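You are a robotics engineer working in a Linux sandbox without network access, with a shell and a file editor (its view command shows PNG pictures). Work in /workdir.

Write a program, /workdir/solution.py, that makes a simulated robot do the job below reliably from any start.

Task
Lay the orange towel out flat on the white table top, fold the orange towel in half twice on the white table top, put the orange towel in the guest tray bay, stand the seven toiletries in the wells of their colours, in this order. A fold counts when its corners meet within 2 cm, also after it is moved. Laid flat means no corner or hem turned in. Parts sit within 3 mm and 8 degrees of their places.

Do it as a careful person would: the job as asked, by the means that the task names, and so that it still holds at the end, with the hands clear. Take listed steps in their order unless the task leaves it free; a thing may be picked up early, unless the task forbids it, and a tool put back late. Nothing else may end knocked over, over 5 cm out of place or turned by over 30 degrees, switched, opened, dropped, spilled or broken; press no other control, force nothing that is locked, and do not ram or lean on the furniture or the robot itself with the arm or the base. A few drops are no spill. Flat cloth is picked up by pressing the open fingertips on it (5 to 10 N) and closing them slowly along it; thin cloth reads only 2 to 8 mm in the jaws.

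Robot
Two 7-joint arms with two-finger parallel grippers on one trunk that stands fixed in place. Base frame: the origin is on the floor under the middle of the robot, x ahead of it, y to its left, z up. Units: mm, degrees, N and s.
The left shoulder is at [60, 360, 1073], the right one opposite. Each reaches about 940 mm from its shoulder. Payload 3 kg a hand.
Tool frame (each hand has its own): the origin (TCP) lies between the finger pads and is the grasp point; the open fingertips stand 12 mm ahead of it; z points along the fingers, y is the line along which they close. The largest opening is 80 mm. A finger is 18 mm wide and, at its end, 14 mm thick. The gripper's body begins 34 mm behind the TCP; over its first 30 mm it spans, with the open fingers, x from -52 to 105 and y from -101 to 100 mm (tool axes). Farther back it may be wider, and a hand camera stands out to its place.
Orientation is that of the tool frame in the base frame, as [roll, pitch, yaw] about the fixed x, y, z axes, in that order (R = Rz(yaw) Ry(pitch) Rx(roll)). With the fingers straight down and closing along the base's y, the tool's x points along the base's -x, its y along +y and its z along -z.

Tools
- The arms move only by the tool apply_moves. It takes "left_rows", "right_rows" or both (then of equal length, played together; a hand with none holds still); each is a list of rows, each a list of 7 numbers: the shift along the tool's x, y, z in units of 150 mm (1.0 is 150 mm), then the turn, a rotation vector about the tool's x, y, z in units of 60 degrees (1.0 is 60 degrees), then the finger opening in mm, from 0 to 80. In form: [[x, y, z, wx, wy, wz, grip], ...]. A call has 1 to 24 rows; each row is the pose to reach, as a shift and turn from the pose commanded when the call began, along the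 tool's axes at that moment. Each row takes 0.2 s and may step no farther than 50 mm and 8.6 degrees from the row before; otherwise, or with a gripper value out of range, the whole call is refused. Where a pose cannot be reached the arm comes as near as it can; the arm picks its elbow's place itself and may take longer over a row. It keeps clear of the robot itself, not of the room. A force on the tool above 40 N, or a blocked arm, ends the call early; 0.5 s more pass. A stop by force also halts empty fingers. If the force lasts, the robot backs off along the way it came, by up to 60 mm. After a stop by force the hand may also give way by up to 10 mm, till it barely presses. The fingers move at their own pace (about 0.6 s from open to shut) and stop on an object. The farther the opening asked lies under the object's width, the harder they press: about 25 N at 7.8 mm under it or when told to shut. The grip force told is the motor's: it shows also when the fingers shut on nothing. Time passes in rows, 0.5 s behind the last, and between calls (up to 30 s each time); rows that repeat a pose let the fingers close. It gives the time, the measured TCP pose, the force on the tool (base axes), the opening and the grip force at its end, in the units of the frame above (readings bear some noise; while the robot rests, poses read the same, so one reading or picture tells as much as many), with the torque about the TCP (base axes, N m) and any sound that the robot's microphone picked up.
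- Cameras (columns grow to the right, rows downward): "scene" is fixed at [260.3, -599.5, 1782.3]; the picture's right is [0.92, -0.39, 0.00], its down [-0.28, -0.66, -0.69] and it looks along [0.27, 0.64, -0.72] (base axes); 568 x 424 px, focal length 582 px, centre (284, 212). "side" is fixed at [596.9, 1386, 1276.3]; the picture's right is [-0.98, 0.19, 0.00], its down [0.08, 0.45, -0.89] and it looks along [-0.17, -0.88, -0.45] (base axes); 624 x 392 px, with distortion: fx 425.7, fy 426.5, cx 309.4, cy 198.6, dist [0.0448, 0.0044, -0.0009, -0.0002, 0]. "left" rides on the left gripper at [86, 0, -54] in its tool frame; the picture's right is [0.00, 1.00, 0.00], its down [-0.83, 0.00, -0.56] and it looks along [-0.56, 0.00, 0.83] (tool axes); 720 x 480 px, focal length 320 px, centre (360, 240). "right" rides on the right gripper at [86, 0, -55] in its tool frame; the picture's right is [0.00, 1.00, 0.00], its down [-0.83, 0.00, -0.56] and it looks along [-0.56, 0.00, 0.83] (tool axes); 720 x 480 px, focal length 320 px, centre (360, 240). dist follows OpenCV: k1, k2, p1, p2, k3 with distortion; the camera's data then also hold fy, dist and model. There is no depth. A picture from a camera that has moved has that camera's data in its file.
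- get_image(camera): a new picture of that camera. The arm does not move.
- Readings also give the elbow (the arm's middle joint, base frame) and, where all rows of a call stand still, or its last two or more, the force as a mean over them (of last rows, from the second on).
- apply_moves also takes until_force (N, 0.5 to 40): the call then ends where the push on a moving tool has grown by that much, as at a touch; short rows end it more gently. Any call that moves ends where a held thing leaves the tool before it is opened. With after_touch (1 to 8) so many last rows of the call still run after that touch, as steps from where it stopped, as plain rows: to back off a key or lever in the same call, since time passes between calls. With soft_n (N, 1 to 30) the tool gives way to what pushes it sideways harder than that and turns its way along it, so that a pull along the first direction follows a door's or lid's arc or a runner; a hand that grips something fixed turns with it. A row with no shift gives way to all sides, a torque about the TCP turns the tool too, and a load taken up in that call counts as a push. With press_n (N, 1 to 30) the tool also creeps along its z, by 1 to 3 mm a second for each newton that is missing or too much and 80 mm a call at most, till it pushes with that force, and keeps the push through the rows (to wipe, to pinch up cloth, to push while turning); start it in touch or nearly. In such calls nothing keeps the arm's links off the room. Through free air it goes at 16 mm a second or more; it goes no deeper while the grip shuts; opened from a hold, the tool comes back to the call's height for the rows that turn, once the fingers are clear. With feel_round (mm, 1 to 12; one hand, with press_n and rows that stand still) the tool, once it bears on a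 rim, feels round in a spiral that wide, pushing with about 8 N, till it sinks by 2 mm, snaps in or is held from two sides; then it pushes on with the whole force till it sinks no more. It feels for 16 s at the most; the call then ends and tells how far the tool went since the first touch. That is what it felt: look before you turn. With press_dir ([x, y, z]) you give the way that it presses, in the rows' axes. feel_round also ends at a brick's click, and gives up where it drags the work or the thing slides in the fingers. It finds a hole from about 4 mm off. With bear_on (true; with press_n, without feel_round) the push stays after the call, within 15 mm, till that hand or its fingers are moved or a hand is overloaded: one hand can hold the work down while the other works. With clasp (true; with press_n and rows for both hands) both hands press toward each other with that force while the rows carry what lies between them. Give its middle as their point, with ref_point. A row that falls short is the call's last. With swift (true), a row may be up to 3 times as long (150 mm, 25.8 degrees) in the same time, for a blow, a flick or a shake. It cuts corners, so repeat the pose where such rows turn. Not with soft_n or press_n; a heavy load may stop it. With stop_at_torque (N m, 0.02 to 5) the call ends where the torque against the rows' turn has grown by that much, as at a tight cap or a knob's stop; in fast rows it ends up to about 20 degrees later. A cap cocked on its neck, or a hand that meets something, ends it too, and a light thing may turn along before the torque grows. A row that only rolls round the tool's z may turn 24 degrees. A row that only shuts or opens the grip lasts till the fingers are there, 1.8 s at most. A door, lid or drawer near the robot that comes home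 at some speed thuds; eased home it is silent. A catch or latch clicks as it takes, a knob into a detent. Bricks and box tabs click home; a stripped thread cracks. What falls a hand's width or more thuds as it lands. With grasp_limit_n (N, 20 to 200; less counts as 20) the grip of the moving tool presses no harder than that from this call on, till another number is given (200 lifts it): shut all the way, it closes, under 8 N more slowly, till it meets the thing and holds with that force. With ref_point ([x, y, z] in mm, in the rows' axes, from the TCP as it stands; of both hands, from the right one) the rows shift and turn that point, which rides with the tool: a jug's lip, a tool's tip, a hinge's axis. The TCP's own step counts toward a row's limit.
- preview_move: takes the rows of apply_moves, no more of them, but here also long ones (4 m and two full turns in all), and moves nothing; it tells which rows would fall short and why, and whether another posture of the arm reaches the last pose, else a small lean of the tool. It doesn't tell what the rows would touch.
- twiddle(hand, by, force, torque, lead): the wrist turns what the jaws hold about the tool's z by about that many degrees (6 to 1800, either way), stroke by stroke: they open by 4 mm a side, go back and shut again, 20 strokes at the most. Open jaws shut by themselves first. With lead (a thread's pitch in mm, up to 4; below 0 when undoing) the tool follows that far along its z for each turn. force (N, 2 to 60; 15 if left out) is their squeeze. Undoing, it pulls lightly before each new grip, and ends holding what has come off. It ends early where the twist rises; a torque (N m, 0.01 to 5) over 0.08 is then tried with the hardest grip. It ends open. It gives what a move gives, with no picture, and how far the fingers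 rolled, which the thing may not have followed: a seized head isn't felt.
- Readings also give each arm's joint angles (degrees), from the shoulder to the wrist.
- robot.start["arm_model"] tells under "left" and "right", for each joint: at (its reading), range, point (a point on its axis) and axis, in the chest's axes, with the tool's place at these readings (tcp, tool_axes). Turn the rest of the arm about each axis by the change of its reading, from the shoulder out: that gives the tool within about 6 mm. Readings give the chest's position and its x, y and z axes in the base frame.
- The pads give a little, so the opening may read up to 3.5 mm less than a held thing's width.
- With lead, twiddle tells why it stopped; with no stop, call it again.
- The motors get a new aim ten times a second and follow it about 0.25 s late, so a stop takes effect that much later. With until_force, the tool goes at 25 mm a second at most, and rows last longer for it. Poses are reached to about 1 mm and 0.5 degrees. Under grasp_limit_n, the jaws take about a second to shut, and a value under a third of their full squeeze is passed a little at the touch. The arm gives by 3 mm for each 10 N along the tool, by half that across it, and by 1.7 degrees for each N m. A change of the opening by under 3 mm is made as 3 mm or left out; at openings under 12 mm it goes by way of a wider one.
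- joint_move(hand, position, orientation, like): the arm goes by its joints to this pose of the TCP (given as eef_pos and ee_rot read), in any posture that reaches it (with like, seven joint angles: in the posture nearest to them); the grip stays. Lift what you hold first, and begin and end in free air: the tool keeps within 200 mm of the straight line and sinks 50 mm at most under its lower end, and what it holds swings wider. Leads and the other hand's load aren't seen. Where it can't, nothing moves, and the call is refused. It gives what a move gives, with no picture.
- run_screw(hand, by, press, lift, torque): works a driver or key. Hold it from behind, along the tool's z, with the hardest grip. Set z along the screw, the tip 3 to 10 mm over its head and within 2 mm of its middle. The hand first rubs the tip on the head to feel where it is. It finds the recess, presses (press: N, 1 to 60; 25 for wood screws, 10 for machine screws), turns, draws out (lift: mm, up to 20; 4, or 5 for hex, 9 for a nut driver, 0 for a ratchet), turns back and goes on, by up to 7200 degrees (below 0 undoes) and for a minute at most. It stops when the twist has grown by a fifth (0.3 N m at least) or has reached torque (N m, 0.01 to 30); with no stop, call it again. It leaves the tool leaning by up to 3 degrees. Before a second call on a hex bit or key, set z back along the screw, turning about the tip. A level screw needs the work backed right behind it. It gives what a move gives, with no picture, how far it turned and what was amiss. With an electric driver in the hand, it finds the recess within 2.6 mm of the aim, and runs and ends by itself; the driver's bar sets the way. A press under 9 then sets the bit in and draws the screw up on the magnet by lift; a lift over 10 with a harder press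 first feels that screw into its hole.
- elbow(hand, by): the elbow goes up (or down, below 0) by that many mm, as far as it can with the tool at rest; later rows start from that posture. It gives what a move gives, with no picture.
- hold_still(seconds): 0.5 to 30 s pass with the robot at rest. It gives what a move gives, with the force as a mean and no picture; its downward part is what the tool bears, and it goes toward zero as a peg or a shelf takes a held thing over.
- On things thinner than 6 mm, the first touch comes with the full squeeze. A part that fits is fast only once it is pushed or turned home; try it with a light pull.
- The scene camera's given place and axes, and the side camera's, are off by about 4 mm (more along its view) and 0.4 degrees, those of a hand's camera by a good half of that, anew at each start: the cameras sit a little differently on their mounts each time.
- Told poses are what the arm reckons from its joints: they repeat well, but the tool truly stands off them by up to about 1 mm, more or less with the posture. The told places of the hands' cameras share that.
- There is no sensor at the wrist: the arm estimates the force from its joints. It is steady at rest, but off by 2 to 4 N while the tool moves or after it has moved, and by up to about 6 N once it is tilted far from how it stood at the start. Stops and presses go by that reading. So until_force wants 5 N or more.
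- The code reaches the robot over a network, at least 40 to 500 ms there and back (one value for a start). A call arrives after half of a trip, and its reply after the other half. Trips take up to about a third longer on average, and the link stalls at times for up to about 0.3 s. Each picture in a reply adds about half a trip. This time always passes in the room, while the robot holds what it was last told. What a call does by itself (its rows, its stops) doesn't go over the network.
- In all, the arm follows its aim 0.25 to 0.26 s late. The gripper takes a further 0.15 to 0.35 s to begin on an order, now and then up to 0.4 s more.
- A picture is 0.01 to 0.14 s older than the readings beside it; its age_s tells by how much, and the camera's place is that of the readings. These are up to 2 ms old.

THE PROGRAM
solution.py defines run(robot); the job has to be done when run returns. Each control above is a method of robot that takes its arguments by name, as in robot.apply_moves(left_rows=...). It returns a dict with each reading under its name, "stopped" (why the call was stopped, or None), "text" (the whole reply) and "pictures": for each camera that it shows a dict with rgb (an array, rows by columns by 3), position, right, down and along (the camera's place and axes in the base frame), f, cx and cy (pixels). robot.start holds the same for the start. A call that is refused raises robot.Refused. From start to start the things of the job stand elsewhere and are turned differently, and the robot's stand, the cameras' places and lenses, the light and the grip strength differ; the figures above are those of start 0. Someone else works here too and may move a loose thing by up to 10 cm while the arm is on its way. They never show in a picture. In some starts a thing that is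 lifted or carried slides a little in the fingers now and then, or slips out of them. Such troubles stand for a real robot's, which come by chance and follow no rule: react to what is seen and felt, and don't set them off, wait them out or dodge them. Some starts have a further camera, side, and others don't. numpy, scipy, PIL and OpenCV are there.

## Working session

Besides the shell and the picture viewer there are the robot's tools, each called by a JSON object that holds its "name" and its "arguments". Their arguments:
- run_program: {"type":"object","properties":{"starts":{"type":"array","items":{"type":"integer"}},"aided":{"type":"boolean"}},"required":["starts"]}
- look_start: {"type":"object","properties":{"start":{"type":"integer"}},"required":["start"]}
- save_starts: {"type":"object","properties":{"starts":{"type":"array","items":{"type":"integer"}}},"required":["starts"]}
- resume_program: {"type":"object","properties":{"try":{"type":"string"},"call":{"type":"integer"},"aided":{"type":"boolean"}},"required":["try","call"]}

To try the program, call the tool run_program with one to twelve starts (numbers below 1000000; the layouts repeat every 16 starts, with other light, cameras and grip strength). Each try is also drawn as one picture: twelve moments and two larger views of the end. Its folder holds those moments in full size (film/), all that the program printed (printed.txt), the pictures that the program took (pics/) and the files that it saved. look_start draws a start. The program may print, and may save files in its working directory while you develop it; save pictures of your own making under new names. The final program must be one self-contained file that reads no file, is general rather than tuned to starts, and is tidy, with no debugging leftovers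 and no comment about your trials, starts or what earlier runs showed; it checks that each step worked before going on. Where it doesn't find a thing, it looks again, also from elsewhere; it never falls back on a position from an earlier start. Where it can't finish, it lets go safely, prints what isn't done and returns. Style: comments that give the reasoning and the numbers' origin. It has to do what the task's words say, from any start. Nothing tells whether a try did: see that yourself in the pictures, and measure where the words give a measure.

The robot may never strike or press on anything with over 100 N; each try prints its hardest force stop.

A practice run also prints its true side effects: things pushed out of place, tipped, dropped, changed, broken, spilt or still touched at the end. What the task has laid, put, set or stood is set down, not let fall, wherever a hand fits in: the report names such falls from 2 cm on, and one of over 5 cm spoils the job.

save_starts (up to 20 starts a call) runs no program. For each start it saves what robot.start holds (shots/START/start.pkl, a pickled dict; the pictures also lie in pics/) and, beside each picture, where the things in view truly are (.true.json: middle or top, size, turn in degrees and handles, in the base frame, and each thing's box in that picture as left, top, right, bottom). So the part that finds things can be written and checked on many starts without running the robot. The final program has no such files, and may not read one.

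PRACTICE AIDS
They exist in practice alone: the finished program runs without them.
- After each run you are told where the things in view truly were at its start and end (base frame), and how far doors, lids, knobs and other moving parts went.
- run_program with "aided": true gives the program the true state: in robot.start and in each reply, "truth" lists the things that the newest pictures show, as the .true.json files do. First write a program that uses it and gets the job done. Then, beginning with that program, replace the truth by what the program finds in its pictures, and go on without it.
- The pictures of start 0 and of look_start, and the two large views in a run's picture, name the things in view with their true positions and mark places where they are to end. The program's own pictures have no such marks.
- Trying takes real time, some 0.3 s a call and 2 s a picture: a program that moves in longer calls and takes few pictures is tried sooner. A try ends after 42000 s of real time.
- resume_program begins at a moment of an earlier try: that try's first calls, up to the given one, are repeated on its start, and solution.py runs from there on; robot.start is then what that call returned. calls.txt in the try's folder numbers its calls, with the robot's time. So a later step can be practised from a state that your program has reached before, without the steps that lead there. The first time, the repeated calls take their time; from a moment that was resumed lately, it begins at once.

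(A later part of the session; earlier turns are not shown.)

```bash
cd /workdir && cat p/a_arms.py p/b_see.py
```

```text
"""Lay out and fold the orange towel, put it in the tray's bay, stand the toiletries in their wells.

Lengths are in mm and angles in degrees, in the robot's base frame. Everything is found with the two
hand cameras, and is looked at again just before it is touched, since loose things may be moved.
"""
import collections
import contextlib
import itertools
import operator

import cv2
import numpy as np
from scipy import ndimage, optimize, sparse, spatial
from scipy.spatial.transform import Rotation

HANDS = ('left', 'right')
SIDE = {'left': 1, 'right': -1}
SHOULDER = {'left': np.array([60., 360, 1073]), 'right': np.array([60., -360, 1073])}
CAMERA = np.array([85.5, 0, -54])   # a hand camera's place in the tool frame
CAMERA_TILT = 34.2                  # angle between its view and the fingers
TABLE = 740.                        # height of the table top
TRAVEL = TABLE + 150                # fingertips at this height clear everything that stands on the table
WIDTH, LENGTH, LAYER = 295., 477., 3.   # the flat towel's size, as measured in pictures, and its thickness


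class Trouble(Exception):
    """A step went wrong; the caller looks again and retries, or gives up."""


# ---------------------------------------------------------------- geometry

def norm(v):
    return float(np.linalg.norm(v))


def unit(v):
    return np.array(v, float) / max(norm(v), 1e-9)


def bearing(v):
    return np.degrees(np.arctan2(v[1], v[0]))


def heading(angle):
    return np.array([np.cos(np.radians(angle)), np.sin(np.radians(angle))])


def normal(v):
    """v turned left by a right angle."""
    return np.array([-v[1], v[0]])


def wrap(angle, middle=0.):
    return (angle - middle + 180) % 360 - 180 + middle


# A pose is [x, y, z, yaw, lean_x, lean_y, grip]. At yaw 0 the fingers close along the base's y and the
# camera is on the robot's side. The lean tells where the fingers point, in degrees from straight down.
# Yaw is kept unwrapped, so that interpolating it never winds the wrist through its end stop.

def axes(pose):
    lean = Rotation.from_rotvec([pose[5], -pose[4], 0], degrees=True)
    return (lean * Rotation.from_euler('z', pose[3], degrees=True)).as_matrix() @ np.diag([-1., 1, -1])


def lifted(pose, by, grip=None):
    pose = pose + by * np.eye(7)[2]
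    pose[6] = pose[6] if grip is None else grip
    return pose


def pitched(point, yaw, pitch, grip):
    """A pose that leans about the jaws' closing line; the camera sinks with a pitch above 0."""
    return np.array([*point, yaw, *(pitch * heading(yaw)), grip])


def middle_yaw(hand, xy):
    """The yaw at which the last joint (range -209 to 119) is in the middle of its travel."""
    return bearing(np.asarray(xy[:2]) - SHOULDER[hand][:2]) - 45 * SIDE[hand]


def easy_yaw(hand, xy, yaw, limit=140):
    """This yaw, or the one opposite (the jaws are symmetric) if the wrist would be near its stop."""
    middle = middle_yaw(hand, xy)
    return wrap(yaw if abs(wrap(yaw - middle)) < limit else yaw + 180, middle)


def stretch(hand, pose):
    """Distance from shoulder to wrist, which lies 207 behind the TCP and 88 off the tool's axis."""
    z = axes(pose)[:, 2]
    w = pose[:3] - SHOULDER[hand] - 207 * z
    return norm(w - 88 * unit(w - (w @ z) * z))


def in_reach(hand, pose):
    """Upper arm and forearm span 719 when straight and 241 when the elbow is as shut as the robot lets it go.

    The space just in front of the other shoulder belongs to the other arm.
    """
    return 243 < stretch(hand, pose) < 708 and (pose[0] > 300 or pose[1] * SIDE[hand] > -300)


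def least_lean(hand, point):
    """The smallest lean toward or away from the shoulder with which the hand reaches a point."""
    out = unit(point[:2] - SHOULDER[hand][:2])
    for angle in sorted(range(-40, 61, 2), key=abs):
        if 246 < stretch(hand, np.array([*point[:3], 0, *(angle * out), 0])) < 705:
            break
    return angle * out


def round_shoulder(hand, pose):
    """The pose, moved outward if the elbow would have to shut too far for it."""
    pose = pose.copy()
    while stretch(hand, pose) < 243:
        pose[:2] += 2 * unit(pose[:2] - SHOULDER[hand][:2])
    return pose


# ---------------------------------------------------------------- arms

class Arms:
    """Moves the hands through absolute poses and keeps track of what was commanded."""

    def __init__(self, robot):
        self.robot = robot
        self.reply = robot.hold_still(seconds=.5)
        self.pose = {hand: self.measured(hand) for hand in HANDS}
        for hand in HANDS:
            self.pose[hand][6] = 0 if self.reply[hand + '_gripper_force'] > 10 else min(80, round(self.gap(hand)))
        self.free_x = 660.      # up to here a hand can turn and lean without meeting the wall's rail
        self.mount = {}         # each hand camera's mounting error, found in its first picture

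    def gap(self, hand):
        return self.reply[hand + '_finger_gap']

    def measured(self, hand):
        turn = Rotation.from_euler('xyz', self.reply[hand + '_ee_rot'], degrees=True).as_matrix()
        point, z = np.array(self.reply[hand + '_eef_pos']), turn[:, 2]
        lean = unit(z[:2]) * np.degrees(np.arctan2(norm(z[:2]), -z[2]))
        x = Rotation.from_rotvec([-lean[1], lean[0], 0], degrees=True).apply(turn[:, 0])
        return np.array([*point, wrap(bearing(-x), middle_yaw(hand, point)), *lean, 0.])

    def sync(self, hand):
        self.pose[hand][:6] = self.measured(hand)[:6]

    @staticmethod
    def changed(hand, pose, xy=None, z=None, yaw=None, lean=None, grip=None):
        """A copy of the pose with some parts replaced; a moved hand leans as little as it can."""
        pose = pose.copy()
        for where, value in ((slice(0, 2), xy), (2, z), (3, yaw), (slice(4, 6), lean), (6, grip)):
            if value is not None:
                pose[where] = value
        if lean is None and (xy is not None or z is not None):
            pose[4:6] = least_lean(hand, pose)
        return pose

    def plan(self, ways, step):
        """Cuts the hands' ways into rows of at most `step` mm and 7.8 degrees (the limit is 8.6)."""
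        rows, last = [], {hand: self.pose[hand] for hand in ways}
        for marks in zip(*ways.values()):
            goal = {hand: self.changed(hand, last[hand], **mark) if isinstance(mark, dict) else np.array(mark, float)
                    for hand, mark in zip(ways, marks)}
            moves = [goal[hand] - last[hand] for hand in ways]
            count = int(np.ceil(max(max(1, norm(d[:3]) / step, norm(d[3:6]) / 7.8) for d in moves) - 1e-6))
            rows += [{hand: last[hand] + d * (i + 1) / count for hand, d in zip(ways, moves)} for i in range(count)]
            last = goal
        return rows

    def relative(self, hand, pose):
        back = axes(self.pose[hand]).T
        turn = Rotation.from_matrix(back @ axes(pose)).as_rotvec(degrees=True)
        return [float(v) for v in (*(back @ (pose - self.pose[hand])[:3] / 150), *(turn / 60), np.clip(pose[6], 0, 80))]

    def move(self, ways, step=45., least_gap=None, **options):
        """Takes each hand along its way, a list of poses or of changes to the pose before.

        Returns why the robot stopped early, or None. A stop that was not asked for raises Trouble.
        With least_gap, the way ends as soon as the fingers are found to have closed past that.
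        """
        rows = self.plan(ways, step)
        rows = self.plan({hand: [round_shoulder(hand, row[hand]) for row in rows] for hand in ways}, step + 2)
        while rows:
            batch, rows = rows[:24], rows[24:]
            self.reply = self.robot.apply_moves(
                **{hand + '_rows': [self.relative(hand, row[hand]) for row in batch] for hand in ways}, **options)
            stopped = self.reply['stopped']
            for hand in ways:
                self.pose[hand] = batch[-1][hand].copy()
                if stopped or 'press_n' in options:
                    self.sync(hand)
            if least_gap and any(self.gap(hand) < least_gap for hand in ways):
                return 'slipped'
            if not stopped:
                if any(norm((self.measured(hand) - self.pose[hand])[:3]) > 20 for hand in ways):
                    log([l for l in self.reply['text'].split('\n') if 'short' in l])
                    for hand in ways:
                        self.sync(hand)
                    raise Trouble('the arm fell short of its aim')
                continue
            if 'left the' not in stopped:
                if options.keys() & {'until_force', 'feel_round'}:
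                    return stopped
                raise Trouble(f'the arm was stopped: {stopped}')
            # Cloth settling in the jaws is also told as a loss, so finish the way and judge afterwards.
            done = np.argmin([sum(norm((row[h] - self.pose[h])[:6]) + .1 * abs(row[h][6] - self.gap(h)) for h in ways)
                              for row in batch])
            rest = batch[min(done + 1, len(batch) - 1):] + rows
            for hand in ways:
                self.pose[hand][6] = batch[done][hand][6]
            rows = self.plan({hand: [row[hand] for row in rest] for hand in ways}, step)
        return None

    def can_follow(self, hand, *way):
        rows = self.plan({hand: list(way)}, 150)
        rows = [self.relative(hand, rows[i][hand]) for i in np.unique(np.linspace(0, len(rows) - 1, 24).round().astype(int))]
        text = self.robot.preview_move(**{hand + '_rows': rows})['text']
        log('PREVIEW', text)
        return 'short by' not in text

    def go(self, hand, *way, **options):
        return self.move({hand: list(way)}, **options)

    def withdrawn(self, hand):
        """The way up to travel height and back from the wall, without turning."""
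        up = self.pose[hand].copy()
        up[2] = max(up[2], TRAVEL)
        back = up.copy()
        back[0] = min(back[0], self.free_x)
        if not in_reach(hand, back):
            back[4:6] = least_lean(hand, back)
        return [up, back]

    def park(self, *hands):
        """Out to the hand's own side, where it hinders neither the other arm nor its view."""
        spots = {hand: np.array([340., 680 * SIDE[hand]]) for hand in hands}
        ways = {hand: self.withdrawn(hand) + [dict(xy=spot, z=TABLE + 280, yaw=0, grip=80)]
                for hand, spot in spots.items() if norm(self.pose[hand][:2] - spot) > 10}
        for hand in ways:
            self.unwind(hand)
            ways[hand][:2] = self.withdrawn(hand)
        if ways:
            self.move(ways)

    def unwind(self, hand):
        """Elbow and forearm drift sideways over many moves, toward their stops; this sets them upright again."""
        joints = self.reply[hand + '_joint angles']
        if abs(joints[2]) < 55 and abs(joints[4]) < 85:
            return
        with contextlib.suppress(Trouble):
            self.go(hand, *self.withdrawn(hand))
            self.go(hand, lifted(self.pose[hand], max(TABLE + 230 - self.pose[hand][2], 0)))
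        out = np.clip(bearing(self.pose[hand][:2] - SHOULDER[hand][:2]), -45, 45)
        spot = SHOULDER[hand][:2] + 430 * heading(out)
        try:
            self.reply = self.robot.joint_move(hand=hand, position=[*spot.tolist(), TABLE + 260], orientation=[180, 0, 180],
                                               like=[float(out), -10, 0, 140, 0, 50, float(out)])
        except self.robot.Refused:
            self.reply = self.robot.elbow(hand=hand, by=200)
        self.sync(hand)

    def make_room(self, hand, xy):
        """Parks the other hand if it is empty and near the place where this one is going."""
        other = HANDS[hand == 'left']
        if self.pose[other][6] > 10 and SIDE[other] * (self.pose[other][1] - xy[1]) < 450:
            self.park(other)

    @staticmethod
    def viewpoint(xy, height, pitch=0., yaw=0.):
        """The pose that puts the camera over xy, looking `pitch` away from straight down toward `yaw`."""
        pose = pitched(np.zeros(3), yaw, pitch - CAMERA_TILT, 80)
        pose[:3] = np.array([*xy, TABLE + height]) - axes(pose) @ CAMERA
        return pose

    def picture(self, hand):
        shot = self.robot.get_image(camera=hand)['pictures'][hand]
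        if hand not in self.mount and self.gap(hand) > 79:
            self.mount[hand] = Picture(shot).mount()
        return Picture(shot, self.gap(hand), self.mount.get(hand, np.zeros(4)))

    def look(self, hand, xy, height, pitch=0., yaw=0.):
        """A picture from over xy, or from as near to that as the arm gets, aimed at the same spot."""
        aim = xy + height * np.tan(np.radians(pitch)) * heading(yaw)
        for back in range(0, 400, 15):
            eye = xy + back * unit(SHOULDER[hand][:2] - xy)
            pose = self.viewpoint(eye, height, np.degrees(np.arctan((aim - eye) @ heading(yaw) / height)), yaw)
            if stretch(hand, pose) < 690 and pose[0] < self.free_x + 30:
                break
        self.unwind(hand)
        self.make_room(hand, xy)
        self.go(hand, *self.withdrawn(hand), pose, pose)    # the repeated row lets the arm settle
        self.sync(hand)
        return self.picture(hand)

# ---------------------------------------------------------------- pictures

# Hue range and least saturation of each colour, after balancing on the white table.
COLOURS = {'red': (-12, 8, .5), 'towel': (10, 29, .3), 'bamboo': (30, 50, .25), 'yellow': (41, 62, .66),
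           'green': (110, 160, .35), 'pale blue': (185, 225, .13), 'blue': (212, 240, .5),
           'purple': (255, 295, .3), 'pink': (312, 347, .25)}


# The straight edges of a wide open finger's pad, in the tool frame, as fitted to hand camera pictures.
PAD_EDGES = (((6.5, 41.5, 12), (6.5, 51.3, 12)), ((6.5, 51.3, 12), (6.5, 51.3, -4.5)),
             ((6.5, 49.3, -4.5), (-9.8, 49.3, -4.5)), ((-9.8, 49.3, -4.5), (-9.8, 42, -4.5)))
PAD_SPAN = 50.


def in_camera(points):
    """Points of the tool frame along the camera's right, down and view."""
    c, s = heading(CAMERA_TILT)
    return (points - CAMERA) @ np.array([[0, 1, 0], [-c, 0, -s], [-s, 0, c]]).T


def box_corners(box):
    return np.array(list(itertools.product(*box)), float)


def finger_boxes(opening):
    """Tip and shank of both fingers as (x, y, z) ranges in the tool frame."""
    half = opening / 2
    return [((-width, width), sorted((side * (half + inner), side * (half + outer))), along)
            for side in (-1, 1) for width, inner, outer, along in ((10, 0, 15, (-10, 12)), (12, 4, 27, (-34, -6)))]


class Picture:
    """A hand camera's picture, white-balanced, with the camera's geometry."""

    def __init__(self, shot, opening=80, mount=(0, 0, 0, 0)):
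        told = np.array([shot['right'], shot['down'], shot['along']], float)
        self.position = shot['position'] + np.array(mount[:3]) @ told
        self.turn = Rotation.from_euler('z', mount[3] / PAD_SPAN).as_matrix() @ told
        self.focal, self.centre = shot['f'], np.array([shot['cx'], shot['cy']]) - .5
< truncated lines 334-412 >
...abels == 1 + np.argmax(np.bincount(labels.ravel())[1:]) if count else mask


def ring(radius, count=16):
    return radius * heading(np.arange(count) * 360 / count).T


def raised(xy, z):
    return np.concatenate([xy, np.broadcast_to(z, xy.shape[:-1])[..., None]], -1)


def climb(score, start, step):
    """The nearest maximum of a function of a few lengths."""
    simplex = np.vstack([start, start + step * np.eye(len(start))])
    best = optimize.minimize(lambda p: -score(p), start, method='Nelder-Mead',
                             options=dict(initial_simplex=simplex, xatol=.05, fatol=1e-4))
    return best.x, -best.fun


# ---------------------------------------------------------------- table and tray

def table_edge(pictures, axis, start, sign, across):
    """The first straight, long drop in whiteness met going from `start` along an axis; None if unseen."""
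    along = start + sign * np.arange(0, 900., 2)
    points = grid(along, np.arange(*across, 4.), TABLE)
    points = points if axis == 0 else points[..., [1, 0, 2]]
    drops = []
    for picture in pictures:
        white = picture.sample(picture.rgb.min(2), points)
        seen = picture.sample(picture.clear, points) > .99
        drops.append(np.ma.masked_array(1 - white[3:] / (white[:-3] + .01), ~(seen[3:] & seen[:-3])))
    drops = np.ma.concatenate(drops, axis=1)
    drop = np.where(drops.count(1) > 20, np.ma.median(drops, axis=1).filled(0), 0)
    found = np.nonzero((drop > .15) & (drop == ndimage.maximum_filter1d(drop, 7)))[0]
    return along[found[0]] + 3 * sign if len(found) else None


class Tray:
    """The tray's place. Its u axis runs along the row of wells, and v from the wells to the bay.

    Sizes as measured on the tray: 330 x 290 outside, 26 high, floors 6 thick; the bay is 314 x 210;
    the wells share the bay's length evenly, and each has a 30 x 17 colour patch beside it.
    """
    HALF = np.array([165., 145.])
    RIM, FLOOR = TABLE + 26, TABLE + 6
    BAY, BAY_HALF = np.array([0., 32.]), np.array([157., 105.])
    ROW = (np.arange(7) - 3) * 314 / 7
    WELL, PATCH, PATCH_HALF = -118.6, -86.5, np.array([15., 8.5])

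    def __init__(self, centre, angle, order=None):
        self.centre, self.angle, self.order = np.array(centre, float), angle, order

    def point(self, uv):
        u = heading(self.angle)
        return self.centre + np.asarray(uv, float) @ np.array([u, normal(u)])

    def local(self, xy):
        u = heading(self.angle)
        return (np.asarray(xy, float) - self.centre) @ np.array([u, normal(u)]).T

    def outline(self):
        return self.point(box_corners(zip(-self.HALF, self.HALF)))

    def well(self, name):
        return self.point([self.ROW[self.order.index(name)], self.WELL])

    def seat(self, name):
        return raised(self.well(name), self.FLOOR)

    def patch(self, index, scale=1.):
        """Points that fill the colour patch of a well."""
        inside = grid(np.linspace(-1, 1, 5), np.linspace(-1, 1, 4), 0)[..., :2] * self.PATCH_HALF * scale
        return raised(self.point(inside + [self.ROW[index], self.PATCH]), self.RIM)

    @classmethod
    def find(cls, picture):
        """From a picture that shows most of the tray: its outline, then the side that has the patches."""
        points = grid(np.arange(150, 1100., 2), picture.position[1] + np.arange(-700, 700., 2), cls.RIM)
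        labels, count = ndimage.label(ndimage.binary_opening(picture.sample(picture.colour('bamboo'), points) > .5))
        masks = [picture.colour(name) for name in BOTTLES]
        for label in range(1, count + 1):
            blob = points[labels == label][:, :2].astype(np.float32)
            if len(blob) * 4 < 50000:
                continue
            centre, size, angle = cv2.minAreaRect(blob)
            if np.abs(np.sort(size) - np.sort(2 * cls.HALF)).max() > 45:
                continue
            for quarter, shift in itertools.product(range(4), (0, -8, 8)):
                tray = cls(centre, wrap(angle + 90 * quarter))
                tray.centre = tray.point([0, shift])
                match = np.array([[picture.sample(mask, tray.patch(i, .6)).mean() for mask in masks] for i in range(7)])
                wells, names = optimize.linear_sum_assignment(-match)
                if np.sum(match[wells, names] > .5) >= 6:
                    tray.order = [list(BOTTLES)[i] for i in names]
                    return tray.refined(picture, 14)
        return None

    def refined(self, picture, reach=6, focus=None, ignore=1.):
        """The tray shifted and turned so that the rims of its wells and patches lie on the picture's edges.

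        With a focus (a well's name) what lies near that well counts most. The result's `match` is
        about 0.5 to 0.85 for a true fit, and under 0.3 if the tray isn't there.
        """
        spots, across = [], []
        for u, name in zip(self.ROW, self.order):
            spots.append([u, self.WELL] + ring(BOTTLES[name].radius + 1, 20))
            across.append(ring(1, 20))
            for side in ring(1, 4).round():
                spots.append([u, self.PATCH] + (side + np.linspace(-.7, .7, 5)[:, None] * normal(side)) * self.PATCH_HALF)
                across.append(np.tile(side, (5, 1)))
        spots, across = np.vstack(spots), np.vstack(across)
        pivot = np.array([self.ROW[self.order.index(focus)] if focus else 0, self.WELL])
        weight = np.exp(-(spots[:, 0] - pivot[0]) ** 2 / (2 * 50 ** 2)) if focus else 1
        pixel = norm(picture.position - raised(self.point(pivot), self.RIM)) / picture.focal
        image, clear = np.log(picture.rgb + .05), picture.clear * ignore

        def moved(p):       # p: shift of the pivot along u and v, and of a point 135 along the row across it
            tray = Tray(self.centre, self.angle + np.degrees(p[2] / 135), self.order)
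            tray.centre += self.point(pivot + p[:2]) - tray.point(pivot)
            return tray

        def score(p, blurred, width):
            points = raised(moved(p).point(spots + np.array([-width, width])[:, None, None] * across), self.RIM)
            seen = picture.sample(clear, points).min(0) * weight
            contrast = np.linalg.norm(np.diff(picture.sample(blurred, points), axis=0)[0], axis=-1)
            return np.sum(seen * np.tanh(contrast / .6)) / max(seen.sum(), 25 if focus else 80)

        coarse, fine = (cv2.GaussianBlur(image, (0, 0), blur) for blur in (1.5 / pixel, max(.8, .6 / pixel)))
        shifts = np.arange(-reach, reach + 1, 2.)
        p = max(itertools.product(shifts, shifts, [0.]), key=lambda q: score(np.array(q), coarse, 2.5))
        p, match = climb(lambda q: score(q, coarse, 2.5), np.array(p), 2.)
        tray = moved(climb(lambda q: score(q, fine, max(1.2 * pixel, .8)), p, .7)[0])
        tray.match = match
        return tray


WELL_DEPTH = Tray.RIM - Tray.FLOOR


# ---------------------------------------------------------------- bottles

UP = np.array([0, 0, 1.])
SCORE = operator.itemgetter(2)     # of a sighting: (foot, axis, score)
FAINT_EDGE = .006       # slope per pixel just above the cameras' grain


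class Bottle:
    """A toiletry: a cylinder with a cap, 15 high, on a bevelled shoulder. Sizes as measured in pictures.

    Its place is given by `foot`, the middle of its bottom, and `axis`, the unit vector toward its cap.
    """

    def __init__(self, name, diameter, height, cap):
        self.name, self.radius, self.height, self.cap = name, diameter / 2, height, cap / 2
        self.shoulder = height - (15 if cap < diameter - 4 else 0)

    def body(self, foot, axis=UP):
        """Points all over the surface."""
        levels = [(self.radius, along) for along in np.linspace(0, self.shoulder + 3, 7)]
        levels += [(radius, self.height + 3) for radius in (self.cap, self.cap / 3)]
        points = np.vstack([raised(ring(radius, 12), along) for radius, along in levels])
        return foot + Rotation.align_vectors([axis], [UP])[0].apply(points)

    def surface(self, eye, feet, axes, spots):
        """Points and directions on the bottle for each place, as the eye faces it.

        Each spot is (radius, height, angle from the side that faces the eye, runs along the axis).
        """
        radius, along, angle, straight = np.array(spots, float).T
        to_eye = eye - feet
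        near = to_eye - np.sum(to_eye * axes, -1, keepdims=True) * axes
        distance = np.linalg.norm(near, axis=-1, keepdims=True) + 1e-6
        near /= distance
        # From close by, the silhouette lies a little short of a right angle from the near side.
        angle = np.radians(angle) - straight * np.sign(angle) * np.arcsin(np.minimum(radius / distance, 1))
        near, side, axes = near[:, None], np.cross(axes, near)[:, None], np.broadcast_to(axes, feet.shape)[:, None]
        c, s = np.cos(angle)[..., None], np.sin(angle)[..., None]
        points = feet[:, None] + along[:, None] * axes + radius[:, None] * (c * near + s * side)
        return points, np.where(straight[:, None] > 0, axes, c * side - s * near)

    def edges(self, low, high, lying=False):
        """The spots on the bottle's edges between two heights: bevelled foot, sides, the cap's base, sides and top."""
        spots = [(self.radius, 1.5, angle, 0) for angle in np.linspace(-70, 70, 9)]
        spots += [(self.radius, along, angle, 1) for along in np.linspace(4, self.shoulder - 6, 7) for angle in (-90, 90)]
        spots += [(self.cap, self.height, angle, 0) for angle in (range(-75, 90, 25) if lying else range(-165, 180, 30))]
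        if self.shoulder < self.height:
            spots += [(self.cap + .5, self.shoulder, angle, 0) for angle in np.linspace(-60, 60, 5)]
            spots += [(self.cap, self.height - down, angle, 1) for down in (3, 6, 9, 12)[:2 + 2 * lying] for angle in (-90, 90)]
        elif lying:     # the jar's lid is as wide as its body; only the seam tells the ends apart
            spots += [(self.radius, self.height - 13, angle, 0) for angle in np.linspace(-60, 60, 7)]
        return [spot for spot in spots if low <= spot[1] <= high]

    def match(self, picture, feet, axes, blur, span=(0, 99)):
        """For each place, how well the edges lie along the picture's, up to 1. Without blur: how sharply."""
        points, along = self.surface(picture.position, feet, axes, self.edges(*span, abs(axes[0, 2]) < .5))
        dx, dy = np.moveaxis(picture.project(points + along) - picture.project(points), -1, 0)
        xx, xy, yy = np.moveaxis(picture.sample(picture.slopes(blur), points), -1, 0)
        across = np.maximum(xx * dy ** 2 - 2 * xy * dx * dy + yy * dx ** 2, 0) / (dx ** 2 + dy ** 2 + 1e-9)
        return np.mean((2 * across - xx - yy) / (xx + yy + FAINT_EDGE ** 2) if blur else across ** .25, axis=1)

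    def refined(self, picture, foot, axis, span):
        """The place shifted along the table, and swung if the bottle lies, till it fits best; and a score."""
        lying = abs(axis[2]) < .5

        def place(p):
            swung = unit(axis + np.cross(UP, axis) * p[-1] * lying / self.height)
            return (foot + [p[0], p[1], 0])[None], swung[None]

        p, score = climb(lambda q: self.match(picture, *place(q), 1., span)[0], np.zeros(2 + lying), 1.)
        feet, axes = place(climb(lambda q: self.match(picture, *place(q), 0, span)[0], p, .5)[0])
        return feet[0], axes[0], score

    def find(self, picture, feet, axes=UP, ignore=1., span=(0, 99)):
        """The best of the places at which the cap has the right colour: (foot, axis, score up to 1)."""
        axes = np.broadcast_to(axes, feet.shape)
        mask = picture.colour(self.name) * picture.clear * ignore
        keep = picture.sample(mask, (feet + (self.height - 5) * axes)[:, None])[:, 0] > .5
        if keep.any():
            cap = [(self.cap * .8, self.height - down, angle, 0) for down in (1, 6, 12) for angle in (-50, 0, 50)]
            keep[keep] = picture.sample(mask, self.surface(picture.position, feet[keep], axes[keep], cap)[0]).mean(1) > .7
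        if not keep.any():
            return feet[0], axes[0], 0.
        feet, axes = feet[keep], axes[keep]
        rough = self.match(picture, feet, axes, 2., span)
        some = np.argsort(rough)[-300:]
        best = some[np.argmax(rough[some] + 2 * self.match(picture, feet[some], axes[some], .7, span))]
        return self.refined(picture, feet[best], axes[best], span)

    def find_lying(self, picture, places, ignore):
        """As find, for the bottle lying with its cap over one of the places, where the picture has an edge nearby."""
        caps = places + self.radius * UP
        energy = picture.slopes(4.)[..., ::2].sum(2)
        edgy = picture.colour(self.name) * picture.clear * ignore * (energy > 2.5 * np.median(energy))
        caps = caps[picture.sample(edgy, caps[:, None])[:, 0] > .5]
        caps = caps[::1 + len(caps) // 3000]
        if not len(caps):
            return places[0], UP, 0.
        axes = np.tile(raised(ring(1, 36), 0), (len(caps), 1))
        foot, axis, _ = self.find(picture, np.repeat(caps, 36, axis=0) - (self.height - 5) * axes, axes, ignore)
        return self.fit_lying(picture, foot, axis)

    def fit_lying(self, picture, foot, axis, ways=(1, -1)):
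        """The long sides of a lying bottle fit well also when shifted or reversed, so its ends are searched for."""
        along, across, turn = box_corners((np.arange(-24, 25, 1.5), np.arange(-9, 10, 1.5), np.arange(-12, 13, 4))).T
        middles = foot + np.outer(along + self.height / 2, axis) + np.outer(across, np.cross(UP, axis))
        axes = raised(heading(bearing(axis) + turn).T, 0)
        return max((self.find(picture, middles - way * self.height / 2 * axes, way * axes) for way in ways), key=SCORE)

    def held_foot(self, picture, expected):
        """Where the foot of the held bottle is, if it is at the expected height; and a score.

        The rims of the label and of the well run alongside the foot's edge, which is the outermost
        one that has no wood on its inner side.
        """
        near = raised(unit((picture.position - expected)[:2]), 0)
        feet = expected + np.outer(np.arange(8, -8, -.5), near)
        wood = (np.abs(picture.hue - 33) < 20) & (picture.saturation > .2) & (picture.colour(self.name) < .5)
        inner = self.surface(picture.position, feet, UP, [(self.radius - 2, 1.5, a, 0) for a in range(-30, 31, 10)])[0]
        score = self.match(picture, feet, UP[None], .7, (0, 2)) * (1 - picture.sample(wood.astype(np.float32), inner).mean(1))
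        foot = feet[np.argmax((score > .8 * score.max()) & (score == ndimage.maximum_filter1d(score, 5)))]
        foot, _, score = self.refined(picture, foot, UP, (0, 20))
        return foot, score


BOTTLES = {bottle.name: bottle for bottle in (
    Bottle('red', 34, 47, 33), Bottle('blue', 32, 71, 25), Bottle('pink', 32, 71, 25), Bottle('white', 28, 75.5, 20.5),
    Bottle('yellow', 28, 81, 21), Bottle('green', 28, 81, 21), Bottle('purple', 25, 86, 18))}
```

```bash
cd /workdir && sed -n 28,125p p/b_see.py; cat p/c_room.py p/d_outline.py
```

```text
    half = opening / 2
    return [((-width, width), sorted((side * (half + inner), side * (half + outer))), along)
            for side in (-1, 1) for width, inner, outer, along in ((10, 0, 15, (-10, 12)), (12, 4, 27, (-34, -6)))]


class Picture:
    """A hand camera's picture, white-balanced, with the camera's geometry."""

    def __init__(self, shot, opening=80, mount=(0, 0, 0, 0)):
        told = np.array([shot['right'], shot['down'], shot['along']], float)
        self.position = shot['position'] + np.array(mount[:3]) @ told
        self.turn = Rotation.from_euler('z', mount[3] / PAD_SPAN).as_matrix() @ told
        self.focal, self.centre = shot['f'], np.array([shot['cx'], shot['cy']]) - .5
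        rgb = shot['rgb'].astype(np.float32)
        # The brighter half of the nearly grey pixels is table top.
        some = rgb[::4, ::4].reshape(-1, 3)
        grey = some[some.min(1) >= min(.75, np.percentile(some.min(1) / (some.max(1) + 1), 90)) * (some.max(1) + 1)]
        self.rgb = rgb / np.median(grey[grey.max(1) >= np.median(grey.max(1))], 0)
        self.hue, self.saturation, self.value = cv2.split(
            cv2.cvtColor(cv2.GaussianBlur(self.rgb, (0, 0), .7), cv2.COLOR_RGB2HSV))
        # The hand's own fingers hide a part; the margin is for the camera's uncertain mount.
        self.clear, self.blurred = np.ones(rgb.shape[:2], np.float32), {}
        for box in finger_boxes(opening):
            self.cover(self.clear, shot['position'] + in_camera(box_corners(box)) @ told, 5)

    def mount(self):
        """How the camera truly sits: its shift along its own axes, and its roll as a rise over PAD_SPAN.

        The mount is off by some millimetres, more than a well's play. The black pads of the wide open
        fingers are in every picture at a known place, so their outline tells the error.
        """
        share = np.linspace(.2, .8, 6)[:, None]
        edges = [in_camera((a + share * (b - a)) * [1, side, 1]) for side in (-1, 1) for a, b in np.array(PAD_EDGES)]
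        light = np.log(self.rgb.mean(2) + .03)

        def score(p, image, width):
            roll = Rotation.from_euler('z', p[3] / PAD_SPAN).as_matrix()
            d = (np.array(edges) - p[:3]) @ roll.T
            uv = self.centre + self.focal * d[..., :2] / d[..., 2:]
            out = (uv[:, -1] - uv[:, 0])[:, None, ::-1] * [1, -1] * np.repeat([-1, 1], len(PAD_EDGES))[:, None, None]
            out *= width / np.linalg.norm(out, axis=-1, keepdims=True)
            inside, outside = (ndimage.map_coordinates(image, (uv + k * out).T[::-1], order=1) for k in (-1, 1))
            return np.mean(np.tanh((outside - inside) / 1.5))

        coarse, fine = (cv2.GaussianBlur(light, (0, 0), blur) for blur in (2.5, 1.))
        shifts = np.arange(-6, 7, 1.5)
        p = max(itertools.product(shifts, shifts, (-6, -3, 0, 3, 6), [0]), key=lambda q: score(np.array(q), coarse, 3))
        p = climb(lambda q: score(q, coarse, 3), np.array(p), 1.)[0]
        return climb(lambda q: score(q, fine, 1), p, .4)[0]

    def project(self, points):
        d = (np.asarray(points, float) - self.position) @ self.turn.T
        return self.centre + self.focal * d[..., :2] / np.maximum(d[..., 2:], 1e-3)

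    def cover(self, image, points, margin):
        """Sets the outline of a convex body, and a margin in pixels round it, to zero."""
        hull = cv2.convexHull(np.clip(self.project(points), -5000, 5000).round().astype(np.int32))
        cv2.fillConvexPoly(image, hull, 0)
        cv2.polylines(image, [hull], True, 0, 2 * margin + 1)

    def slopes(self, blur):
        """The products xx, xy and yy of the colours' slopes along columns and rows, blurred by some pixels."""
        if blur not in self.blurred:
            smooth = cv2.GaussianBlur(np.sqrt(self.rgb), (0, 0), 1.)
            x, y = (cv2.Sobel(smooth, -1, *order, scale=1 / 8) for order in ((1, 0), (0, 1)))
            products = np.stack([(x * x).sum(2), (x * y).sum(2), (y * y).sum(2)], -1) * self.clear[..., None]
            self.blurred[blur] = cv2.GaussianBlur(products, (0, 0), blur) if blur else products
        return self.blurred[blur]

    def colour(self, name):
        if name == 'white':
            return ((self.saturation < .17) & (self.value > .3)).astype(np.float32)
        low, high, saturation = COLOURS[name]
        inside = ((self.hue - low) % 360 < high - low) & (self.saturation > saturation) & (self.value > .12)
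        return inside.astype(np.float32)

    def sample(self, image, points):
        """The image's values at a two-dimensional array of points in space; zero outside the picture."""
        uv = self.project(points).astype(np.float32)
        if len(uv) > 30000:     # OpenCV takes no longer arrays
            return np.concatenate([self.sample(image, part) for part in np.array_split(points, 2)])
        return cv2.remap(image, uv[..., 0], uv[..., 1], cv2.INTER_LINEAR)


def grid(xs, ys, z):
    x, y = np.meshgrid(xs, ys, indexing='ij')
    return np.stack([x, y, np.full(x.shape, float(z))], -1)


def largest(mask):
    labels, count = ndimage.label(mask)
    return labels == 1 + np.argmax(np.bincount(labels.ravel())[1:]) if count else mask


def ring(radius, count=16):
    return radius * heading(np.arange(count) * 360 / count).T



# ---------------------------------------------------------------- the room

# The hand behind its fingers as boxes in the tool frame: body, the box on its back, camera, wrist.
HAND_BOXES = [((-32, 32), (-102, 102), (-105, -34)), ((-53, -30), (-40, 40), (-100, -34)),
              ((30, 120), (-24, 24), (-100, -40)), ((-55, 55), (-55, 55), (-270, -100))]
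WALL_FITTINGS = 75.     # how far the rail and the hand towel on it stand out from the wall


def hand_corners(pose):
    """The corners of each of the hand's boxes, fingers last."""
    return np.array([box_corners(box) for box in HAND_BOXES + finger_boxes(pose[6])]) @ axes(pose).T + pose[:3]


def crowds(offset, margin=0):
    """Whether a bottle, this far from the flat towel's near right corner, is in the way of the cloth or of a hand."""
    x, y = offset.T
    return (x < WIDTH + 60 + margin) & (y > -140 - margin) | (x < WIDTH + 135 + margin) & (y > -60 - margin)


class Room:
    """What is known of the table, the tray and the bottles, kept up to date from the pictures."""

    def __init__(self, arms):
        self.arms = arms
        self.loose = {}         # name -> (foot, axis) of the bottles that are not in their wells
        self.cloth = np.zeros((0, 3))       # points on the towel while it is on the table
        self.site = None        # the near right corner of the place kept free for laying out the towel
        self.bay_top = Tray.FLOOR
        self.upset = set()      # names of the bottles that may have fallen over
        self.mirages = []       # places where a closer look showed no lying bottle after all
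        self.seated = set()     # names of the bottles that are in their wells
        self.tray = self.near = self.far = self.left = self.right = None
        self.bare_wall = np.array([])       # values of y at which nothing hangs on the wall

    def survey(self):
        """Finds the tray, the table's edges and the bottles."""
        arms, pictures = self.arms, []
        for x, y, height in ((420, 280, 480), (480, 200, 520), (400, 480, 520)):
            arms.move({hand: [arms.viewpoint((x, y * SIDE[hand]), height, 12)] * 2 for hand in HANDS})
            pictures += [arms.picture(hand) for hand in HANDS]
            self.tray = next(filter(None, map(Tray.find, pictures)), None)
            if self.tray is None:
                continue
            # The search for each edge starts on the table, just outside the tray.
            low, high = self.tray.outline().min(0), self.tray.outline().max(0)
            self.near = table_edge(pictures, 0, self.tray.centre[0], -1, (high[1] + 30, high[1] + 600))
            self.left = table_edge(pictures, 1, high[1] + 50, 1, (low[0], high[0] + 200))
            self.right = table_edge(pictures, 1, low[1] - 25, -1, (low[0], high[0] + 200))
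            if None not in (self.near, self.left, self.right):
                break
        else:
            raise Trouble('the tray or the edges of the table were not found')
        pictures += self.scan()
        self.far = table_edge(pictures, 0, high[0] + 50, 1, (self.right + 30, self.left - 30))
        if self.far is None:
            raise Trouble('the far edge of the table was not found')
        arms.free_x = self.far - 230
        # The hand towel hangs down to about the bottles' caps; where it isn't seen to be absent, it counts as there.
        ys = np.arange(self.right - 100, self.left + 100, 10.)
        strip = grid(ys, TABLE + np.arange(100, 160., 10), self.far - WALL_FITTINGS + 10)[..., [2, 0, 1]]
        seen = sum(p.sample(p.clear, strip).sum(1) for p in pictures)
        blue = sum(p.sample(p.clear * p.colour('pale blue'), strip).sum(1) for p in pictures)
        self.bare_wall = ys[ndimage.binary_erosion((seen > 1.5) & (blue < .25 * seen), iterations=3)]

    def find_tray(self):
        """Looks for the tray again, where it was and then round about."""
        for shift in ((0, 0), (0, -120), (0, 120), (100, 0)):
            x, y = self.tray.centre + shift
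            tray = Tray.find(self.arms.look('right' if y < 60 else 'left', (max(x - 110, 380), y), 480, 12))
            if tray is not None:
                self.tray = tray
                return
        raise Trouble('the tray was not found')

    def scan(self):
        """Looks along the table for the bottles, from more places while one is in doubt. Returns the pictures."""
        pictures, best = [], {}
        x = min(self.near + 215, 560)
        views = [(x, self.right + along, 330, 35) for along in (170, 390, 610)]
        views += [(x - 70, self.right + along, 400, 8) for along in (230, 520)]
        views += [(x + 50, self.right + along, 300, 25) for along in (500, 280, 80)] + [(x - 20, self.right + 850, 420, 20)]
        for x, y, height, pitch in views:
            if len(pictures) >= 3 and all(name in best and best[name][2] > .65 for name in BOTTLES.keys() - self.seated):
                break
            pictures.append(self.arms.look('right' if y < 60 else 'left', (x, y), height, pitch))
            for name, sighting in self.sightings(pictures[-1]).items():
                best[name] = max(sighting, best.get(name, sighting), key=SCORE)
        # A place known from close by is better than a sighting from afar, unless the bottle has moved.
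        for name, (foot, axis, score) in best.items():
            if name not in self.loose or score > .65 and norm(foot - self.loose[name][0]) > 20:
                self.loose[name] = foot, axis
        return pictures

    def floor(self, xy):
        """The height of what a bottle would rest on: table, tray, or the towel in the bay."""
        uv = self.tray.local(xy)
        in_bay = np.all(np.abs(uv - Tray.BAY) < Tray.BAY_HALF, axis=-1)
        return np.where(in_bay, self.bay_top, np.where(np.all(np.abs(uv) < Tray.HALF, axis=-1), Tray.RIM, TABLE))

    def places(self, step, margin=10):
        """A grid of points on the table and the tray."""
        far = self.far or self.near + 700
        xy = grid(np.arange(self.near + margin, far - margin, step), np.arange(self.right + margin, self.left - margin, step), 0)
        return raised(xy[..., :2], self.floor(xy[..., :2]))

    def free_spots(self, near):
        """Places on the table with room for the hand all round, the nearest first."""
        spots = self.places(30, 90).reshape(-1, 3)
        spots = spots[np.any(np.abs(self.tray.local(spots[:, :2])) > Tray.HALF + 60, axis=1) & (spots[:, 0] < self.far - 120)]
        if self.site is not None:
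            spots = spots[~crowds(spots[:, :2] - self.site, 20)]
        crowd = np.linalg.norm(spots[:, None, :2] - self.obstacles()[::5, :2], axis=-1).min(1)
        return spots[np.argsort(np.linalg.norm(spots[:, :2] - near, axis=1) + 8 * np.maximum(110 - crowd, 0)
                                + 3 * np.maximum(spots[:, 0] - self.far + 170, 0))]

    def unhidden(self, picture):
        """A mask that leaves out the seated bottles."""
        mask = np.ones_like(picture.clear)
        for name in self.seated:
            picture.cover(mask, BOTTLES[name].body(self.tray.seat(name)), 2)
        return mask

    def sightings(self, picture):
        """Name -> (foot, axis, score) of the loose bottles that the picture shows, standing or lying."""
        places, found, ignore = self.places(3).reshape(-1, 3), {}, self.unhidden(picture)
        for index in range(7):
            picture.cover(ignore, self.tray.patch(index).reshape(-1, 3), 0)
        for name in sorted(BOTTLES.keys() - self.seated, key='white'.__eq__):   # white last: labels are white too
            bottle = BOTTLES[name]
            best = bottle.find(picture, places, UP, ignore)
            if best[2] < .64 and name in self.upset:
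                real = np.all([np.linalg.norm(places - place, axis=1) > 60 for place in self.mirages + [0]], axis=0)
                best = max(best, bottle.find_lying(picture, places[real], ignore), key=SCORE)
            if best[2] > (.54 if best[1][2] > .5 else .48):
                found[name] = best
                picture.cover(ignore, bottle.body(*best[:2]), 0)
        return found

    def confirm(self, picture, name, ways=(1,)):
        """Corrects the places of the bottles from a close picture, which must show the named one."""
        foot, axis = self.loose.pop(name)
        standing = {n: seen[:2] for n, seen in self.sightings(picture).items() if seen[2] > .62 and seen[1][2] > .5}
        self.loose.update(standing)
        if axis[2] < .5 and name not in standing:
            *place, score = BOTTLES[name].fit_lying(picture, foot, axis, ways)
            log('   lying', *place, score)
            if score > .45:
                self.loose[name] = tuple(place)
                return
            self.mirages.append(foot + axis * BOTTLES[name].height / 2)
        if axis[2] < .5 or name not in standing:
            raise Trouble(f'the {name} bottle is not where it was')

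    def check_wells(self):
        """Finds out which bottles stand in their wells, from beside the row, where a wrong height would show."""
        spot = self.tray.point([0, Tray.WELL + 85])
        picture = self.arms.look('right', spot, 320, 0, easy_yaw('right', spot, self.tray.angle + 90))
        tray = self.tray.refined(picture, 6, ignore=self.unhidden(picture))
        if tray.match < .35:
            raise Trouble('the tray is not where it was')
        self.tray, self.seated = tray, set()
        for name, bottle in BOTTLES.items():
            seat = tray.seat(name)
            feet = grid(*(seat[:2, None] + np.arange(-12, 13, 2.)), seat[2]).reshape(-1, 3)
            foot, _, score = bottle.find(picture, feet, span=(WELL_DEPTH + 10, 99))
            log('   well', name, foot - seat, score)
            if score > .4 and norm(foot - seat) < 4:
                self.seated.add(name)
                self.loose.pop(name, None)

    def obstacles(self, without=None, cloth=True):
        """Points on all the bottles but one, on the tray's rim and on the towel."""
        bodies = [BOTTLES[name].body(*place) for name, place in self.loose.items() if name != without]
        bodies += [BOTTLES[name].body(self.tray.seat(name)) for name in self.seated]
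        corners = self.tray.point((Tray.HALF - 4) * [[1, 1], [1, -1], [-1, -1], [-1, 1]])
        rim = raised(np.linspace(corners, np.roll(corners, 1, axis=0), 25).reshape(-1, 2), Tray.RIM)
        return np.vstack(bodies + [rim] + [self.cloth] * cloth)

    def clearance(self, pose, obstacles):
        """The least distance of the hand from the obstacles, the wall, the tray and, but for the fingers, the table."""
        turn, boxes = axes(pose), np.array(HAND_BOXES + finger_boxes(pose[6]), float)
        local = ((obstacles - pose[:3]) @ turn)[:, None]
        outside = np.maximum(boxes[..., 0] - local, local - boxes[..., 1])
        gap = np.min(np.linalg.norm(np.maximum(outside, 0), axis=-1) + np.minimum(outside.max(-1), 0))
        corners = hand_corners(pose)
        x, y, z = corners.reshape(-1, 3).T
        wall = self.far - x - np.where(z > TABLE + 280, WALL_FITTINGS, 8)
        # The hand towel hangs free, so it may be brushed where a bottle stands right under it.
        hung = (z > TABLE + 85) & (np.abs(y[:, None] - np.append(self.bare_wall, np.inf)).min(1) > 6)
        soft = np.where(hung, (self.far - x - WALL_FITTINGS + 28) / 2, np.inf)
        body = corners[:len(HAND_BOXES)].reshape(-1, 3)
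        over_tray = np.all(np.abs(self.tray.local(body[:, :2])) < Tray.HALF + 25, axis=1)
        height = body[:, 2] - np.where(over_tray, max(Tray.RIM, self.bay_top), TABLE)
        return min(gap, wall.min(), soft.min(), height.min())

# ---------------------------------------------------------------- the towel as seen from above

# `sides` point along the outline and `inward` between them; `bend` is how far the outline strays from the sides.
Corner = collections.namedtuple('Corner', 'point angle sides inward bend')


class Outline:
    """The towel in one picture, drawn on a level plane with a 1 mm grid."""

    def __init__(self, picture, room, z=TABLE + LAYER):
        self.origin = np.array([room.near - 40, room.right])
        points = grid(np.arange(self.origin[0], room.far), np.arange(room.right, room.left + 10), z)
        self.rgb, seen = picture.sample(picture.rgb, points), picture.sample(picture.clear, points) > .99
        orange = ndimage.binary_opening((picture.sample(picture.colour('towel'), points) > .5) & seen, iterations=2)
        self.mask = ndimage.binary_fill_holes(largest(orange))
        self.area = self.mask.sum() / (WIDTH * LENGTH)      # as a share of the flat towel's
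        if self.area < .02:
            raise Trouble('the towel is not in view')
        self.points = points[self.mask][:, :2]
        self.centre = self.points.mean(0)
        self.unseen = ndimage.binary_dilation(~seen, iterations=4)
        self.whole = not np.any(self.mask & self.unseen)
        # The contour runs anticlockwise in steps of 1 mm.
        line = max(cv2.findContours(self.mask.astype(np.uint8), cv2.RETR_EXTERNAL, cv2.CHAIN_APPROX_NONE)[0], key=len)
        line = ndimage.gaussian_filter1d(line[:, 0, ::-1].astype(float), 1.2, axis=0, mode='wrap')
        line = line if cv2.contourArea(line.astype(np.float32), True) > 0 else line[::-1]
        run = np.cumsum(np.linalg.norm(line - np.roll(line, 1, axis=0), axis=1))
        self.contour = self.origin + np.stack([np.interp(np.arange(run[-1]), run, v, period=run[-1]) for v in line.T], 1)
        self.corners = [corner for corner in self.find_corners() if corner.point[0] > room.near and corner.point[1] < room.left]

    def at(self, image, xy):
        return ndimage.map_coordinates(image, np.moveaxis(xy - self.origin, -1, 0), order=1, mode='nearest')

    def find_corners(self, arm=32):
        back, ahead = (np.roll(self.contour, by, axis=0) - self.contour for by in (arm, -arm))
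        angles = (bearing(back.T) - bearing(ahead.T)) % 360
        corners = []
        for i in np.nonzero((angles == ndimage.minimum_filter1d(angles, 41, mode='wrap')) & (angles < 130))[0]:
            if self.at(self.unseen, self.contour[i:i + 1])[0]:
                continue
            # Blur rounds the tip, so the corner is taken where its two sides would meet.
            sides = [self.contour.take(i + way * np.arange(6, arm + 6), axis=0, mode='wrap') for way in (-1, 1)]
            a, b = (unit(side[-8:].mean(0) - side[:8].mean(0)) for side in sides)
            bend = max(np.ptp(side @ normal(u)) for side, u in zip(sides, (a, b)))
            point = np.linalg.lstsq([normal(a), normal(b)], [sides[0].mean(0) @ normal(a), sides[1].mean(0) @ normal(b)])[0]
            if norm(point - self.contour[i]) > 6:
                point, bend = self.contour[i], bend + 3
            corners.append(Corner(point, (bearing(a) - bearing(b)) % 360, (a, b), unit(a + b), bend))
        return corners

    def edge(self, start, end):
        """The share of the way between two points along which a hem or its shadow shows."""
        along = unit(end - start)
        offsets = grid(np.arange(20, norm(end - start) - 20), np.arange(-30, 31.), 0)
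        light = self.at(self.rgb[..., 0] + self.rgb[..., 2], start + offsets[..., :2] @ np.array([along, normal(along)]))
        steps = np.abs(ndimage.gaussian_filter(np.log(light + .02), (5, 1.2), order=(0, 1)))[::4]
        best = np.zeros(steps.shape[1])
        for row in np.minimum(steps / .03, 1):      # the best path that strays by 1 mm in 4 at most
            best = ndimage.maximum_filter1d(best, 3) + row
        return best.max() / len(steps)
```

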